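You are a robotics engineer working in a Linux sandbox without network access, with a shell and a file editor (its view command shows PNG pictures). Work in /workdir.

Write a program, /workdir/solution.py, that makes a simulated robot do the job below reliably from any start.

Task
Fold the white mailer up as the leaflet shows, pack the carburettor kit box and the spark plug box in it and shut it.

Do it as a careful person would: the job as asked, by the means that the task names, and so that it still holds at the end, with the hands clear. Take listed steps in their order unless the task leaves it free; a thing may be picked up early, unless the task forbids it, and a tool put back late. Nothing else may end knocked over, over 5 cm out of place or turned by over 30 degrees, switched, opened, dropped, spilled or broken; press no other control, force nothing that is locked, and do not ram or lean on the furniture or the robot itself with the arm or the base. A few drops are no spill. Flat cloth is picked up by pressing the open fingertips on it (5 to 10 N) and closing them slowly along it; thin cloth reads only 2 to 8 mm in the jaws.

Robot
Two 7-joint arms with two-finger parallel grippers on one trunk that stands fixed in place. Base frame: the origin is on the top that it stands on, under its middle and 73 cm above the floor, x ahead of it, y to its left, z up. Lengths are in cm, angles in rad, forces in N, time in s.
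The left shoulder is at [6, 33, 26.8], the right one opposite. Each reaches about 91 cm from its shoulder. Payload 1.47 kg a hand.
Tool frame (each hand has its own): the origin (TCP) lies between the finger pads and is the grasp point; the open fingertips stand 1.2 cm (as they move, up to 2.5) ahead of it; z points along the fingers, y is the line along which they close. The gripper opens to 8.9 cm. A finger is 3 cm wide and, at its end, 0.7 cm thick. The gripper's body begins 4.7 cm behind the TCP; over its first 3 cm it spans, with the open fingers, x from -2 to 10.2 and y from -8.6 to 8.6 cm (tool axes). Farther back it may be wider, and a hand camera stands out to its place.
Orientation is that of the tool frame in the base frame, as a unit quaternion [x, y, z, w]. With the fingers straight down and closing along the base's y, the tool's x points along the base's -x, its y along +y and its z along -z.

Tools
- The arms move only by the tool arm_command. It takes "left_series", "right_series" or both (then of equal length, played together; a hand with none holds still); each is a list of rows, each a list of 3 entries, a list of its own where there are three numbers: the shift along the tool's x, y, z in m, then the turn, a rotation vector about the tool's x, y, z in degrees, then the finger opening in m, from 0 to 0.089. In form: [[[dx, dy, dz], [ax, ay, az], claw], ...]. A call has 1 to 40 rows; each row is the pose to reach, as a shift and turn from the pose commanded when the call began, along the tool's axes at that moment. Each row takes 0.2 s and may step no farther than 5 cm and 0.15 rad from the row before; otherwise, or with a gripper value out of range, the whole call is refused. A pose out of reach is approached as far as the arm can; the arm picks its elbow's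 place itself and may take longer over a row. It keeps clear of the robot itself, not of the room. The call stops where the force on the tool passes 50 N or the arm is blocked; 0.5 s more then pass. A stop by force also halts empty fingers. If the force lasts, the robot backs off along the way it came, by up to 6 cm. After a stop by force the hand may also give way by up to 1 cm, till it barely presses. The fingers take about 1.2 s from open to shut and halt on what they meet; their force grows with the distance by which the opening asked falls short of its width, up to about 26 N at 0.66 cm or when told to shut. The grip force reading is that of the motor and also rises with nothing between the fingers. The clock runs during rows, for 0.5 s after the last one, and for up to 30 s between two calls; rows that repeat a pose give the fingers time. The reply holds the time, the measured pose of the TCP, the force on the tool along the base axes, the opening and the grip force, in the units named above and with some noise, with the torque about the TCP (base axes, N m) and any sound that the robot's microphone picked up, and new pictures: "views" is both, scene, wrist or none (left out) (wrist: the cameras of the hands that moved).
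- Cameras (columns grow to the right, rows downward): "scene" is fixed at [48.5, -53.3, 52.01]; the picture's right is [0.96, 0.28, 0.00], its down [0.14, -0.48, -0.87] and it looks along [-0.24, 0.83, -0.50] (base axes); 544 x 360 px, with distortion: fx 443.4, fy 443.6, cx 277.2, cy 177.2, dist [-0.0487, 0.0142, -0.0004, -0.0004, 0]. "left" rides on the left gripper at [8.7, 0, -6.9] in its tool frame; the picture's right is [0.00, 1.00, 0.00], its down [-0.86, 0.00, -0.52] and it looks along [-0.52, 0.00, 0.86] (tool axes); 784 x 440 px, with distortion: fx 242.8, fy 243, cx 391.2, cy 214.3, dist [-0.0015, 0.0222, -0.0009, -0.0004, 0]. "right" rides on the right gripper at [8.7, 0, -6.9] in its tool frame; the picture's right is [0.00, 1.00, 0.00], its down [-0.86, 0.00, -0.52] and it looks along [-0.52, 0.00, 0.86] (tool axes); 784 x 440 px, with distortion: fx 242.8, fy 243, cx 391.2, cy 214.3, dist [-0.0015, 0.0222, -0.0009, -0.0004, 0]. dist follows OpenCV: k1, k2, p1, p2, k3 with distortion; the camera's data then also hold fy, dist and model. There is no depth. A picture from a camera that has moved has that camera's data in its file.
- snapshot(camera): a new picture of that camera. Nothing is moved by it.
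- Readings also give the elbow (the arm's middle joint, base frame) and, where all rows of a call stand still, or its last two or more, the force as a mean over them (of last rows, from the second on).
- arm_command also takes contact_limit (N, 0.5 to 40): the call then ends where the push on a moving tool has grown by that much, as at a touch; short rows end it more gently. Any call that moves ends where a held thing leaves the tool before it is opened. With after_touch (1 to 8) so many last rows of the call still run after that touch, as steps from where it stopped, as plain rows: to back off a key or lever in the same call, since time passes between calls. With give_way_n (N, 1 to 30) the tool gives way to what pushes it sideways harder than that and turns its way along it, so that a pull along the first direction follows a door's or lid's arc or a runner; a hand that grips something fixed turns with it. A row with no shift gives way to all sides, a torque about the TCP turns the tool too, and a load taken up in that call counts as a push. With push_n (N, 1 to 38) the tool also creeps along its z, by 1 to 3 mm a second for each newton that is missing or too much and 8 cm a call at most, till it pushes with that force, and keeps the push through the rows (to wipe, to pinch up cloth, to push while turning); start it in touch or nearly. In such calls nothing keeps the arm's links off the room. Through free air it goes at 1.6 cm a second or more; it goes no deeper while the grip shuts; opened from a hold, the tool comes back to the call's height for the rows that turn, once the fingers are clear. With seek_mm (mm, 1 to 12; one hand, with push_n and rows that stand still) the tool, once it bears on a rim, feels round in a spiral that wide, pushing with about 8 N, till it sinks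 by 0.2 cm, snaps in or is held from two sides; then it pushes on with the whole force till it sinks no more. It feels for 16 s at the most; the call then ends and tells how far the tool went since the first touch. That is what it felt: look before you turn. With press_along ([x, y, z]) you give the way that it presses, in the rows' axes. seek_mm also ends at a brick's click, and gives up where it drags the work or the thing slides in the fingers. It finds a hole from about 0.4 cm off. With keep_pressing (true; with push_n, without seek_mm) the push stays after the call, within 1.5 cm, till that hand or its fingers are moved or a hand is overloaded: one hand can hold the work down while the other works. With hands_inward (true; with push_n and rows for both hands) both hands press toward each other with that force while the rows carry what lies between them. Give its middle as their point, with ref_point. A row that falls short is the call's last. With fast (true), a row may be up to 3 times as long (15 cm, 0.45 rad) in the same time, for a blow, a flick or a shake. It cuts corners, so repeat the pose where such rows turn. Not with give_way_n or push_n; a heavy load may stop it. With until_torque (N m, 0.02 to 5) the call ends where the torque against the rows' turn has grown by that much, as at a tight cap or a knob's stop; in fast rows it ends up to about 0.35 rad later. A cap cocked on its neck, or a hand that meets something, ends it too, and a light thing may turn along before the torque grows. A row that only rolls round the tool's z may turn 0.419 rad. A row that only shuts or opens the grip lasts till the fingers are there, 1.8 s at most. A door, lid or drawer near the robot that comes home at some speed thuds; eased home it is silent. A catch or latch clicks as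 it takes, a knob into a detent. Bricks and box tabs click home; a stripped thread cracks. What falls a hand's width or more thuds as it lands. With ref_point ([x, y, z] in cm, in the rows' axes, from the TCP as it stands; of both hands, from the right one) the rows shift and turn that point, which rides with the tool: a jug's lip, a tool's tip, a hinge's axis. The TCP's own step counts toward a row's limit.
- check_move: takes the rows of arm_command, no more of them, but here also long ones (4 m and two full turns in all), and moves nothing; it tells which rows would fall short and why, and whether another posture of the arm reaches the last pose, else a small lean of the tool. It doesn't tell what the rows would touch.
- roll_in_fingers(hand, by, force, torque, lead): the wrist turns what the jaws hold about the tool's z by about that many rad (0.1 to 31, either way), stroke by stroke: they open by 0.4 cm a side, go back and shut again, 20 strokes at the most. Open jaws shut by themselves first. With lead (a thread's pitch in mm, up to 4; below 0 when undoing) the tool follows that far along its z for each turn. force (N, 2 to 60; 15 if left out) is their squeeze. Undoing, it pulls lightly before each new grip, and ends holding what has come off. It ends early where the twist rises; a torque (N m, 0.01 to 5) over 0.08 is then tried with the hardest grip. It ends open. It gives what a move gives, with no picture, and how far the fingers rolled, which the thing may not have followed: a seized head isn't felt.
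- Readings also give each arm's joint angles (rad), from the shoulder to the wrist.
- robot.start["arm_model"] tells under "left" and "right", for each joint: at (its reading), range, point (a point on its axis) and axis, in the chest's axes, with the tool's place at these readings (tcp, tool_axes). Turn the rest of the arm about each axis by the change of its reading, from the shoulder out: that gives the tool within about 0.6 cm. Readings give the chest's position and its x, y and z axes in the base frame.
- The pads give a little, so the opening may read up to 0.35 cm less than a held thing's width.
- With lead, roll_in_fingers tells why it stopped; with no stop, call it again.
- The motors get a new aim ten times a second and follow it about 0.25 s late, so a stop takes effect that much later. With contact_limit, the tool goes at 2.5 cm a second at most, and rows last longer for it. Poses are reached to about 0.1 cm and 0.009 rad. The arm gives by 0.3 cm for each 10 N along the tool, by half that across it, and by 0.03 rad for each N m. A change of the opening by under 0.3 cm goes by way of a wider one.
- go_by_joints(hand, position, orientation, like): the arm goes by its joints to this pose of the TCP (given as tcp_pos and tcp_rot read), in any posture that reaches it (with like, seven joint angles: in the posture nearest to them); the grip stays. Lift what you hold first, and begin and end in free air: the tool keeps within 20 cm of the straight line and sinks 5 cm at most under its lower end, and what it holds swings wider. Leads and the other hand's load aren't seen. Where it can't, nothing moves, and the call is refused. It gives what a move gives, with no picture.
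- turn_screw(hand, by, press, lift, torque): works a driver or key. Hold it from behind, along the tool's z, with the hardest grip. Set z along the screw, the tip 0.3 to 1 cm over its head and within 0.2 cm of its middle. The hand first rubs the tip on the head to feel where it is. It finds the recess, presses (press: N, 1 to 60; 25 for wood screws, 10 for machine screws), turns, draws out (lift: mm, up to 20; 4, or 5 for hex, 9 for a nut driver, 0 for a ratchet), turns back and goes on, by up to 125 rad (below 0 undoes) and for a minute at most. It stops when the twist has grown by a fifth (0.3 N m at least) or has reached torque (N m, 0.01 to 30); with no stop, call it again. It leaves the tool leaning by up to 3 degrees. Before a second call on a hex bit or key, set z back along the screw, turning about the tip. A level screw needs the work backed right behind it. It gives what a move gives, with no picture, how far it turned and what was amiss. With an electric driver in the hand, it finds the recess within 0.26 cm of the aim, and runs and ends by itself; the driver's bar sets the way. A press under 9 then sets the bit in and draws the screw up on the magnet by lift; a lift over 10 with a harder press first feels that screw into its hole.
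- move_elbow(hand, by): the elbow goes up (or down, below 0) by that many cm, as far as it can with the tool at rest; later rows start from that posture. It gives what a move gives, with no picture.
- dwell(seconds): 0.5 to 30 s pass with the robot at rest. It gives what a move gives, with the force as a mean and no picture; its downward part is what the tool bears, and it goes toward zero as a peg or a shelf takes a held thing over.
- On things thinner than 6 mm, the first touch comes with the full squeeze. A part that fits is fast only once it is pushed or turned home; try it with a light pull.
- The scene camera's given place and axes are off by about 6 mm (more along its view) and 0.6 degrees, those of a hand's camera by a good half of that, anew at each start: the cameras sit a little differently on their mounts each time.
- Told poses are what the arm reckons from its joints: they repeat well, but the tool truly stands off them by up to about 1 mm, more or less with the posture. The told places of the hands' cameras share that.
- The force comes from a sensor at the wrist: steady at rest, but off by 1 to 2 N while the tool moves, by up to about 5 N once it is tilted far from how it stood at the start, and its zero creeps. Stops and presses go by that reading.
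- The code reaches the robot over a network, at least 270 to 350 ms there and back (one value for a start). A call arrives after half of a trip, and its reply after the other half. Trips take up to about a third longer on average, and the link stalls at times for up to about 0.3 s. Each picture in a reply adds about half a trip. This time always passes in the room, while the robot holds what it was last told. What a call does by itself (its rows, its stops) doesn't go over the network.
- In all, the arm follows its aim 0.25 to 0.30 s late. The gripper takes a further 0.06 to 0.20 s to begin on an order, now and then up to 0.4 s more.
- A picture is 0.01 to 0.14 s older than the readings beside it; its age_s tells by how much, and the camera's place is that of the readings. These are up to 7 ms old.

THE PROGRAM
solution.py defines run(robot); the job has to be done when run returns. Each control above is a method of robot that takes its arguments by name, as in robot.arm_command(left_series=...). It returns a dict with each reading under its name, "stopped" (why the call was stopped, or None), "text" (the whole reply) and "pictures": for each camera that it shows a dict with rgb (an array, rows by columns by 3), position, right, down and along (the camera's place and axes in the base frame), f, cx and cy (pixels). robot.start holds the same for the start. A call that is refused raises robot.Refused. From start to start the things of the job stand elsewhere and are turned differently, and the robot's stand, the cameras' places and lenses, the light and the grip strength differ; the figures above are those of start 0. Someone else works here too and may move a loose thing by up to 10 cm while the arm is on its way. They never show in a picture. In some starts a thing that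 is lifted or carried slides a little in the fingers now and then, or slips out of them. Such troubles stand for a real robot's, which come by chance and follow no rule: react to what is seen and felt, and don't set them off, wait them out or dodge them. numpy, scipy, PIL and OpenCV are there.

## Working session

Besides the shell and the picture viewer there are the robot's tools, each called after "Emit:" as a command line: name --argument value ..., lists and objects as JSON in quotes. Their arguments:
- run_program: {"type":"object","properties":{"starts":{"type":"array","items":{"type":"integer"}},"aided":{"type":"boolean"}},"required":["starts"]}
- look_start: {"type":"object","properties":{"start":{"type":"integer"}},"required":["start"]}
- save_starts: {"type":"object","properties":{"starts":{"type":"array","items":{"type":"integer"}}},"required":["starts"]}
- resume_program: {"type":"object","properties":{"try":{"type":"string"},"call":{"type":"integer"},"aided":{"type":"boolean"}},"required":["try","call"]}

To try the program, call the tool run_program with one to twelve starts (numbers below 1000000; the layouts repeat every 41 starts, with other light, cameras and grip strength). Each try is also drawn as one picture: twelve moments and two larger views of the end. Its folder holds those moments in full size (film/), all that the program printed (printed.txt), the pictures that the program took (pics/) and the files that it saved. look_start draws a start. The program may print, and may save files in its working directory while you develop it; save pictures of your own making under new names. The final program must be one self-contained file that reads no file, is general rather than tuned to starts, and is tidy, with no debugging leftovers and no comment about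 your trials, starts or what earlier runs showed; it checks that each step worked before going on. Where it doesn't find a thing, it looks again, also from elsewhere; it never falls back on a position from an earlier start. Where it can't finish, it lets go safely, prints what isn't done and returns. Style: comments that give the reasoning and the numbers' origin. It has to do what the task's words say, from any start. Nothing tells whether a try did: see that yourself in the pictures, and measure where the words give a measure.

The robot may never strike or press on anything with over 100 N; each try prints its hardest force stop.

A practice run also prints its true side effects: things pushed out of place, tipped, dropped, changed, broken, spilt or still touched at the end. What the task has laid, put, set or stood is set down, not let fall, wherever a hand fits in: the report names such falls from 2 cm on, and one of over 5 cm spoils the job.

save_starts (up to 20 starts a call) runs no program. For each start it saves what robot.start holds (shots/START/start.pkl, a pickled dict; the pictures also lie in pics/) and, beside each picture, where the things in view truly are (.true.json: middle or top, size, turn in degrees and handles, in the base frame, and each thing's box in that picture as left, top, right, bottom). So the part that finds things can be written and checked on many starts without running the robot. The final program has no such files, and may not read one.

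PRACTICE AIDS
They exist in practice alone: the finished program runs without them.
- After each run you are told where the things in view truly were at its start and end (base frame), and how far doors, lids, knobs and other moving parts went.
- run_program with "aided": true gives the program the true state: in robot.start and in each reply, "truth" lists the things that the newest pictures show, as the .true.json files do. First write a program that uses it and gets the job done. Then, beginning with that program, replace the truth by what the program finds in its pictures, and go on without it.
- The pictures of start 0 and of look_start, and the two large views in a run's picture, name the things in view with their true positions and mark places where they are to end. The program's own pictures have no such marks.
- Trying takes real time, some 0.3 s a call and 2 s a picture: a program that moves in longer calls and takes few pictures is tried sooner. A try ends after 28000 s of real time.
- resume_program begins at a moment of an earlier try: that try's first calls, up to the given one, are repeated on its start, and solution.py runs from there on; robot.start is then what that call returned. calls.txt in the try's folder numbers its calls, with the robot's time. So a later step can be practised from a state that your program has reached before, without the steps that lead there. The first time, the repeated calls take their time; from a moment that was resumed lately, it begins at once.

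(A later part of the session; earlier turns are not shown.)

```bash
cd /workdir; wc -l src/*.py; cat src/f_job.py | head -420
```

```text
  159 src/a_head.py
  216 src/b_arms.py
  204 src/c_card.py
  183 src/d_eyes.py
  896 src/f_job.py
   35 src/z_run.py
 1693 total
# ---------------------------------------------------------------- the job

# A hand needs some 24 cm from its own column, and the lid must clear the pole, so the mailer is
# slid and turned between the steps.  These places leave the arms the widest margins.
Places = namedtuple('Places', 'hand_over lead_in spread lead_out work pack tuck square shut parking')
# Where the lid lies toward the robot, the leaflet stands behind it and there is room ahead.
ROOMY = Places(hand_over=Frame(25, 4, 95),                              # either hand reaches the front wall
               lead_in=[], spread=Frame(27, 12, 160), lead_out=[],      # the back wall is creased; ways to and from
               work={1: Frame(26, -3, 67), -1: Frame(26.5, 1, 112)},    # each side is rolled
               pack=Frame(26.5, 1, 112), tuck=Frame(26.5, 1, 112),
               square=Frame(27, 0, 90),                                 # both hands reach the lid's wings
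               shut=Frame(27, -4, 90),                                  # the left hand gets behind the box
               parking={1: [(26, y) for y in (38, 44, 50, 56, 62)], -1: [(26, -34)]})   # for cartons in the way
# Where it lies away from the robot, the leaflet stands ahead (x > 42), and the bench may end at
# a wall on the right (y < -50), with clutter before it (x > 21, y < -18).
CRAMPED = Places(hand_over=Frame(22, 10, 90), lead_in=[Frame(17.5, 9, 155)], spread=Frame(18.3, 14.7, 160),
                 lead_out=[Frame(22.3, 12.2, 145), Frame(26.9, 9.5, 130), Frame(31.5, 12, 90)],
                 work={1: Frame(28.5, 17, 88), -1: Frame(26, 25, 88)},
                 pack=Frame(24, 8, 85), tuck=Frame(24.5, 12.5, 115), square=Frame(23.5, 6, 85), shut=Frame(23.5, 0, 91),
                 parking={1: [(26, y) for y in (50, 56, 62)], -1: [(28, -27)]})

PRY_V = -5              # the front wall is pried beside its notch, across from the hand's own side
FLAP_U = 2              # the side flaps are pushed here, where the hand clears the lid
SLACK = 2               # the fingers open this much wider than a carton
TOUCH = 8               # N; a descent ends on anything that it meets with this force


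class Job:
    def __init__(self, robot):
        self.arms = Arms(robot)
        self.go = self.arms.go
        self.errors = {hand: np.zeros(6) for hand in SIDE}
        self.mailer = self.places = None
        self.views = []         # the pictures of the last look
        self.cartons = {}
        self.blocked = []       # poses that a hand did not get to, and does not try again

    # ------------------------------------------------------------ looking

    def view(self, hand):
        picture = self.arms.robot.snapshot(camera=hand)['pictures'][hand]
        return View(hand, picture, self.arms.capsules(hand), self.errors[hand])

    def look(self, *hands, loose=(), guesses=(), thorough=False):
        """Measure the mailer, and its `loose` folds, from where the hands are.  If it is not as
        expected, try other guesses, other folds and places ever farther off."""
        views = self.views = [self.view(hand) for hand in hands]

        def fitted(start):
            return refine(views, refine(views, start, loose), loose, widest=0.4)

        def refolded():
            return [best.bent({name: best.folds.get(name, 0) + by}) for name in loose for by in (-40, -25, -12, 12, 25, 40)]

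        best = fitted(self.mailer)
        for starts in (lambda: guesses, refolded, lambda: search_places(views, self.mailer, 2.8, 8, 0.7),
                       lambda: search_places(views, self.mailer, 13.2, 40, 1.2), refolded):
            if best.support > 0.5 and not thorough:
                break
            best = max([best, *map(fitted, starts())], key=lambda fit: fit.support + 0.03 * (fit is best))
        need(best.support > 0.35, 'the mailer is not to be seen as it should be')
        self.mailer = best
        return best

    def home(self, *hands, opening=None):
        for hand in hands:
            self.arms.travel(hand, self.arms.home[hand]._replace(claw=opening))

    def survey(self):
        """Find the blank and the cartons.  The blank's known outline, seen from three sides and
        heights, also shows how each camera truly sits."""
        for _ in range(3):
            self.home(LEFT, RIGHT, opening=8.9)
            views = [self.view(hand) for hand in SIDE]
            for hand, side in SIDE.items():
                for place, axes in (((30, 9 + 5 * side, 13), tool(0)),
                                    ((27, 9 + side, 20), tool(-90 * side, 20, 90 * side)),
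                                    ((32, 9 - side, 14), tool(180, 31, 0))):
                    self.go(hand, Pose(np.array(place, float), axes, None), WAIT)
                    views.append(self.view(hand))
                self.home(hand)
            if self.find_blank(views):
                break
        else:
            raise Failed('the flat mailer is not to be found')
        self.places = ROOMY if sin(self.mailer.yaw) > 0 else CRAMPED
        if self.places is CRAMPED:
            self.arms.mind_wall(-50.3)
            self.home(RIGHT)
        for kind in (CARBURETTOR_KIT, SPARK_PLUG):
            self.cartons[kind] = find_carton(views, kind) or self.seek_carton(kind)

    def find_blank(self, views):
        def fitted(guess):
            for error in self.errors.values():
                error[:] = 0
            guess = search_places(views[2:], guess, 2.1, 6, 0.7)[0]
            return refine(views, refine(views, guess, calibrate=True), calibrate=True, widest=0.5)

        guesses = search_places(views[3::3], Mailer(22, 10, 90, {}), 26, 180, 2.0)
        self.mailer = fitted(max(guesses, key=lambda guess: fitted(guess).support))
        # If the blank was moved meanwhile, the pictures disagree.
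        agree = [refine([view], self.mailer, widest=0.3) for view in views[2:]]
        return self.mailer.support > 0.6 and all(fit.support > 0.5 and fit.near(self.mailer, 0.5, 1.5) for fit in agree)

    def seek_carton(self, kind):
        """Look for a carton from above each side of the bench, and from behind each column."""
        for x, y, camera, lean in ((30, 36, 0, 0), (34, 20, 0, 10), (30, 20, 180, 31), (32, 46, 150, 31), (26, 56, 30, 10), (20, 60, 100, 15)):
            for hand, side in SIDE.items():
                pose = Pose(np.array([x, side * y, 24.0]), tool(side * camera, lean, side * camera + 180 * (camera > 0)), 8.9)
                if side < 0 and (y > 50 or self.arms.model[hand].ease(pose) < 0.1):
                    continue
                self.arms.travel(hand, pose)
                carton = find_carton([self.view(hand)], kind)
                self.home(hand)
                if carton:
                    return carton
        raise Failed(f'the {kind.name} is not to be found')

    # ------------------------------------------------------------ holding and letting go

    def is_blocked(self, pose):
        return any(np.linalg.norm(pose.p - other.p) < 1 and np.abs(pose.R - other.R).max() < 0.1 for other in self.blocked)

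    def approach(self, hand, pose):
        self.blocked.append(pose)
        self.arms.travel(hand, pose)
        self.blocked.pop()

    def pinches(self, hand, thickness=2 * CARD):
        return -0.15 < self.arms.opening(hand) - thickness < 0.4

    def take_hold(self, what, hands, grip, wide, away, thickness=2 * CARD, loose=()):
        """Look from `away` cm before a part of the mailer, then grip it.  `grip(side, opening)`
        gives the pose on the mailer as last seen."""
        def both(way, **options):
            return self.arms.together({hand: way(SIDE[hand]) for hand in hands}, **options)

        planned = self.mailer
        both(lambda side: [backed(grip(side, wide), away), WAIT])
        need(self.look(LEFT, RIGHT, loose=loose).near(planned, 3, 10), 'the mailer has been moved')
        both(lambda side: [backed(grip(side, wide), 5.5)])
        need(both(lambda side: [grip(side, wide)], contact_limit=TOUCH), f'a finger ran into {what}')
        both(lambda side: [WAIT, grip(side, 0), WAIT, WAIT])
        need(all(self.pinches(hand, thickness) for hand in hands), f'the fingers missed {what}')

    def let_go(self, hand, opening, away=9):
        self.go(hand, claw(opening), WAIT, WAIT, backed(self.arms.aim[hand], away)._replace(claw=None))

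    def carry(self, hand, panel, *goals):
        """Move the holding hand so that the mailer goes through these states."""
        self.go(hand, *[self.mailer.riding(panel, self.arms.aim[hand], goal) for goal in goals])
        self.mailer = goals[-1]

    def slide(self, hand, *frames):
        self.carry(hand, 'floor', *[self.mailer.at(step) for step in self.mailer.way_to(*frames)])

    def bend(self, hand, panel, angle):
        self.carry(hand, panel, *[self.mailer.bent({panel: a}) for a in steps(self.mailer.folds[panel], angle, 7)])

    def withdraw(self):
        """Wherever the hands are, set down what they carry, open them and draw them back."""
        for hand in SIDE:
            pose, opening = self.arms.pose(hand), self.arms.opening(hand)
            self.arms.aim[hand] = pose._replace(claw=self.arms.aim[hand].claw)
            with suppress(Failed):
                if self.arms.aim[hand].claw == 0 and opening > 1.7:
                    self.go(hand, Pose(np.r_[pose.p[:2], 2.7], None, None), contact_limit=3)
            with suppress(Failed):
                if pose.p[2] < 20:
                    self.let_go(hand, min(8.9, opening + 2))
                    self.go(hand, raised(self.arms.aim[hand], max(0, 18 - self.arms.aim[hand].p[2])))
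        self.home(LEFT, RIGHT, opening=8.9)

    # ------------------------------------------------------------ the cartons

    @staticmethod
    def carton_grip(carton, camera, lean, u, height=0.0, opening=0):
        """Across the carton's width at u, leaning toward its +u end.  The fingers' lowest
        corner stays clear of the blank, which may lie beside it."""
        tips = [u, 0, carton.lift + 0.4 + 1.5 * sin(lean) + height]
        return carton.pose(tips, tool(camera, lean, 0), max(opening, carton.width), opening)

    @staticmethod
    def carton_way(carton, goal):
        """Straight out from beside the columns first."""
        out = Frame(max(carton.o[0], 24), carton.o[1], carton.yaw)
        return [carton.at(frame) for frame in [carton] + carton.way_to(out, goal)]

    @staticmethod
    def clear_of_clutter(pose, carton):
        """Things up to 9 cm high stand about the back of the bench (x < 14) beyond the left
        column (y > 43), though not within some 7 cm of a carton's middle.  This is how far a
        hand keeps from where they could be."""
        corners = np.array([[14, max(43, carton.o[1] + 7), 9], [min(14, carton.o[0] - 8), 43, 9]])
        return min(((end - corners) * [1, -1, 1]).max(1).min() - radius for *ends, radius in hand_capsules(pose) for end in ends)

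    def plan_move(self, carton, goals, grips, enough=0.25):
        """The hand, the carton's end, the grip and the goal with which a move is easiest."""
        best = (-np.inf,)
        # More than 20 cm into the other half, the other arm is in the way.
        hands = [HAND[side] for side in sorted(HAND, key=lambda side: -side * carton.o[1])
                 if min(side * place.o[1] for place in [carton] + goals) > -20]
        for hand, grip, end in itertools.product(hands, grips, (0, 180)):
            start = carton.changed([0, 0, end])
            model, low = self.arms.model[hand], self.carton_grip(start, *grip, 0, carton.width + SLACK)
            pick = [backed(raised(low, 2.5), 10), raised(low, 2.5), low]
            if self.is_blocked(low):
                continue
            room = 0.13 + min(self.clear_of_clutter(pose, carton) for pose in pick) / 25
            if min(room, model.ease(*pick)) <= best[0]:
                continue
            for goal in goals:
                ease = min(room, model.ease(*pick, *[self.carton_grip(place, *grip, 2) for place in self.carton_way(start, goal)[::-7][::-1]]))
                if ease > best[0]:
                    best = (ease, hand, start, grip, goal)
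                if ease > enough:
                    return best
        return best

    def pick(self, kind, plan):
        """Take hold of a carton as `plan(carton)` says; look first, as it may have been moved."""
        for _ in range(5):
            ease, hand, carton, grip, goal = plan(self.cartons[kind])
            need(ease > -0.05, f'the {kind.name} is out of reach')
            wide = carton.width + SLACK
            above = self.carton_grip(carton, *grip, 2.5, wide)
            self.blocked.append(self.carton_grip(carton, *grip, 0, wide))
            self.arms.travel(hand, backed(raised(above, 3), 10)._replace(claw=8.9))
            self.blocked.pop()
            self.go(hand, backed(above, 7)._replace(claw=8.9), WAIT)
            seen = find_carton([self.view(hand)], kind, carton)
            if seen and abs(wrap(seen.yaw - carton.yaw)) > 90:
                seen = seen.changed([0, 0, 180])
            if seen and seen.near(carton, 1.5, 12):
                carton = seen
                low = self.carton_grip(carton, *grip, 0, wide)
                self.go(hand, claw(wide), WAIT, WAIT)
                if self.go(hand, raised(low, 2.5), low, contact_limit=TOUCH):
                    self.go(hand, WAIT, self.carton_grip(carton, *grip), WAIT, WAIT)
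                    if self.holds(hand, carton):
                        return hand, carton, grip, goal
                else:
                    self.blocked.append(low)
                self.go(hand, claw(wide), WAIT)
                seen = None
            self.go(hand, backed(raised(self.arms.aim[hand], 4), 8))
            self.home(hand, opening=8.9)
            self.cartons[kind] = seen or self.seek_carton(kind)
        raise Failed(f'the {kind.name} cannot be gripped')

    def holds(self, hand, carton):
        return abs(self.arms.opening(hand) - carton.width + 0.1) < 0.55

    def set_down(self, hand, carton, grip):
        """Lower a held carton till it stands, which it does sooner if it slid in the fingers."""
        self.go(hand, self.carton_grip(carton, *grip, -0.25), contact_limit=3)
        self.go(hand, WAIT, claw(carton.width + 1.2), WAIT, WAIT)

    def swept(self):
        """Points on the bench that the blank, or a hand close above the bench, will pass."""
        places, start, turn = self.places, self.mailer, self.turn_left()
        flat = start.edges()[::4]
        tray = flat[flat[:, 0] > -12]
        points = [start.world(flat)]
        if turn:
            points += [Frame(x, start.o[1], yaw).world(flat) for yaw in start.yaw + np.linspace(0, turn, 20) for x in (start.o[0], 19)]
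            start = Frame(21, start.o[1], start.yaw + turn)
        points += [frame.world(flat) for frame in start.way_to(*places.lead_in, places.spread)]
        points += [frame.world(tray) for frame in places.spread.way_to(*places.lead_out, places.work[-1], places.work[1])]
        points += [start.world([(u, v, 0) for u in (14, 17) for v in (-8, -5, -2)])]
        points += [frame.world([sided(side, u, v, 0) for u in (-1, 5) for v in (25, 28)]) for side, frame in places.work.items()]
        return np.vstack(points)

    def park(self, kind, obstacles):
        """Shift a carton, just clear of the bench, to a free spot where it is easy to pick."""
        def plan(carton):
            side = 1 if carton.o[1] > (self.mailer.o[1] if self.places is ROOMY else -20) else -1
            spots = [Frame(x, y, 90 + turn) for x, y in self.places.parking[side] for turn in (0, -40, 40)]
            free = [spot for spot in spots if carton.at(spot).gaps(obstacles).min() > 2.5]
            # Leaning the wrist away from a column takes the arm out of its tightest bend.
            return self.plan_move(carton, free[:6] or [max(spots, key=lambda spot: carton.at(spot).gaps(obstacles).min())],
                                  [(0, 25, 0), (0, 38, 2.5), (0, 25, 3), (0, 25, -2.5), (0, 12, 0), (180, 20, 0), (180, 45, 2.5)])

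        hand, carton, grip, goal = self.pick(kind, plan)
        self.go(hand, *[self.carton_grip(place, *grip, 0.9) for place in self.carton_way(carton, goal)], WAIT)
        need(self.holds(hand, carton), f'the {kind.name} slipped out of the fingers')
        self.cartons[kind] = carton.at(goal)
        self.set_down(hand, carton.at(goal), grip)
        self.go(hand, raised(self.arms.aim[hand], 13))
        self.home(hand, opening=8.9)

    def make_room(self):
        for kind in self.cartons:
            for _ in range(3):
                carton = self.cartons[kind]
                if carton.gaps(self.swept()).min() > 1.5 and self.packing_plan(carton, self.places.pack)[0] > 0.15:
                    break
                self.park(kind, self.swept())

    @staticmethod
    def packed(kind, tray):
        """The cartons lie side by side across the tray, where the open hand fits between the
        side walls, and leave the walls free for the wings and the tuck."""
        return Carton(*tray.world([-0.6, 1.9 if kind == CARBURETTOR_KIT else -3.7, 0])[:2], tray.yaw, kind, 2 * CARD)

    def packing_plan(self, carton, tray):
        # With less lean the hand meets the lid, with more the front wall.
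        return self.plan_move(carton, [self.packed(carton.kind, tray)], [(0, 28, -1), (0, 18, -1)])

    def pack(self):
        for _ in range(5):
            self.arms.together({hand: [self.mailer.pose(sided(side, 3, 11.5, 15), tool(0, 8, 0), 6), WAIT] for hand, side in SIDE.items()})
            self.look(LEFT, RIGHT)
            missing = [kind for kind in self.cartons if not any(self.lies_inside(view, kind) for view in self.views)]
            self.home(LEFT, RIGHT)
            if not missing:
                return
            self.restore(self.places.pack)
            self.put_in(missing[0])
        raise Failed('a box does not get into the mailer')

    def put_in(self, kind):
        if self.packing_plan(self.cartons[kind], self.mailer)[0] < 0.1:
            self.park(kind, self.mailer.world(self.mailer.edges()))
        hand, carton, grip, goal = self.pick(kind, lambda carton: self.packing_plan(carton, self.mailer))
        # The carton travels low, in case it slips.  It rises beside the tray, in front of the
        # wings, and goes over the side wall with 2 cm to spare.
        side = np.sign(self.mailer.local(carton.o)[1])
        beside = carton.at(Frame(*self.mailer.world(sided(side, 4, 19, 0))[:2], goal.yaw))
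        self.go(hand, *[self.carton_grip(place, *grip, 2.8) for place in self.carton_way(carton, beside)], WAIT)
        for _ in range(3):
            tray = self.look(LEFT, RIGHT)
            carton = self.packed(kind, tray)
            need(self.holds(hand, carton), f'the {kind.name} slipped out of the fingers')
            self.go(hand, self.carton_grip(beside, *grip, 8.6), self.carton_grip(carton, *grip, 8.3), self.carton_grip(carton, *grip, 7))
            if self.go(hand, self.carton_grip(carton, *grip, 2), contact_limit=TOUCH):
                self.set_down(hand, carton, grip)
                self.go(hand, backed(self.arms.aim[hand], 12))
                self.go(hand, self.mailer.pose(sided(SIDE[hand], 3, 11.5, 15), tool(0, 8, 0), 6))
                return
            self.go(hand, self.carton_grip(carton, *grip, 8.3), self.carton_grip(beside, *grip, 8.6), WAIT)
        self.go(hand, self.carton_grip(beside, *grip, 2.8), contact_limit=3)
        raise Failed(f'the {kind.name} does not go down into the mailer')

    def lies_inside(self, view, kind):
        """Whether the carton's colour shows low down between the tray's walls."""
        spots = np.stack(np.meshgrid(np.arange(-4.5, 4.6, 0.25), np.arange(-8, 8.1, 0.25), [kind.size[2] + 2 * CARD]), -1).reshape(-1, 3)
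        spots = self.mailer.world(spots[~self.mailer.hides(spots, units(self.mailer.local(view.eye) - spots))])
        area = view.sample(np.float32(coloured(view, kind)), view.project(spots[view.sees(spots)])).sum() * 0.25 ** 2
        return area > 2.0

    # ------------------------------------------------------------ the front and back walls

    def push_on(self, hand, direction):
        return self.mailer.R.T @ self.arms.force(hand) @ direction

    def press(self, hand, u, v, axes, force):
        """Hold a flat panel down with shut fingers.  The arm gives about 1 cm for 30 N, and also
        sideways; that is made up for, as a fingertip that slides under load jams."""
        at = self.mailer.pose
        tips = np.array([u, v, 2 * CARD + tip_reach(axes, Z)])
        self.go(hand, at(tips + 3 * Z, axes), WAIT)
        need(self.go(hand, at(tips + 0.7 * Z, axes), WAIT, WAIT, contact_limit=TOUCH), 'something lies on the card')
        idle, tips = self.arms.force(hand), tips - min(0.35, force / 20) * Z
        for _ in range(9):
            self.go(hand, at(tips, axes), WAIT, WAIT, step=0.3)
            felt = (self.arms.force(hand) - idle) @ self.mailer.R
            if felt[2] > max(force - 4, 0.7 * force):
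                return
            tips = tips + [*np.clip(0.03 * felt[:2], -0.2, 0.2), -min(0.45, (force - felt[2]) / 25)]
        raise Failed('the card cannot be held down')

    def turn_left(self):
        """How far the blank is yet to turn, anticlockwise, for its front wall to be in reach."""
        return 0 if abs(wrap(self.mailer.yaw - 90)) < (90 if self.places is ROOMY else 30) else (80 - self.mailer.yaw) % 360

    def turned_blank(self, pivot, angle):
        return self.mailer.at(Frame(*(pivot + rot(Z, angle) @ (self.mailer.o - pivot))[:2], self.mailer.yaw + angle))

    def clear_ahead(self, pose):
        """How far a hand keeps from where the leaflet, which leans back, could be, and from the
        clutter, which begins a hand's breadth beyond the blank's flaps."""
        return min(min(41.5 + 0.7 * z - x, max(21 - x, y + 30 - self.mailer.o[1], z - 9)) - radius
                   for *ends, radius in hand_capsules(pose) for x, y, z in ends)

    def pushes(self, hand, pivot):
        """The ways in which a hand can push the blank round by the side of a flap: a pose before
        the edge, and then one for each further 10 degrees."""
        edges = [((4.77, 19, 0), 0), ((-23.5, 7.75, 0), 90), ((-17.5, 13.6, 0), 90), ((-4.77, -19, 0), 180)]
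        for (point, facing), camera in itertools.product(edges, (0, 90, 180, 270)):
            # The fingertips trail, and brush the bench; else they wedge onto the card.
            axes, outward = tool(camera, 22, facing + 180), rot(Z, facing) @ X
            tips = point + tip_reach(axes, outward) * outward + (tip_reach(axes, Z) - 0.03) * Z
            poses = [self.mailer.pose(tips + outward, axes)]
            for angle in np.arange(0, min(61, self.turn_left() + 5), 10):
                pose = self.mailer.carried(self.mailer.pose(tips, axes), self.turned_blank(pivot, angle))
                if self.clear_ahead(pose) < 1 or self.arms.model[hand].ease(raised(poses[0], 12), poses[-1], pose, raised(pose, 12)) < 0.12:
                    break
                poses.append(pose)
            if len(poses) > 2 and not self.is_blocked(raised(poses[0], 12)):
                yield poses

    def plan_stroke(self, pivots):
        """The best push that one hand can make while the other pins the blank: the pivot, the
        pushing hand, its poses and the axes of the pinning hand."""
        best, worth = None, 0
        for pivot, (hand, holder) in itertools.product(pivots, ((LEFT, RIGHT), (RIGHT, LEFT))):
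            pins = [Frame(0, 0, 90).pose(pivot + Z, tool(camera, lean, toward))
                    for lean, toward, camera in itertools.product((20, 35), range(0, 360, 60), (0, 90, 180, 270))]
            pins = [pin for pin in pins if not self.is_blocked(raised(pin, 11)) and self.arms.model[holder].ease(raised(pin, 11), pin) > 0.12]
            for poses, pin in itertools.product(list(self.pushes(hand, pivot)) if pins else [], pins):
                # Straight away from its shoulder, an arm tends to dig the fingertips in.
                share = 0.4 if unit(poses[2].p - poses[1].p) @ unit(poses[1].p - COLUMN[hand][0][0]) > 0.85 else 1
                if share * (len(poses) - 2) > worth:
                    free = list(itertools.takewhile(lambda pose: capsule_gaps(hand_capsules(pose), hand_capsules(pin)).min() > 2
                                                    and self.arms.gap_between({hand: pose, holder: pin}) > 3, poses))
                    if share * (len(free) - 2) > worth:
                        best, worth = (pivot, hand, free, pin), share * (len(free) - 2)
            if worth >= min(4, self.turn_left() // 10):
```

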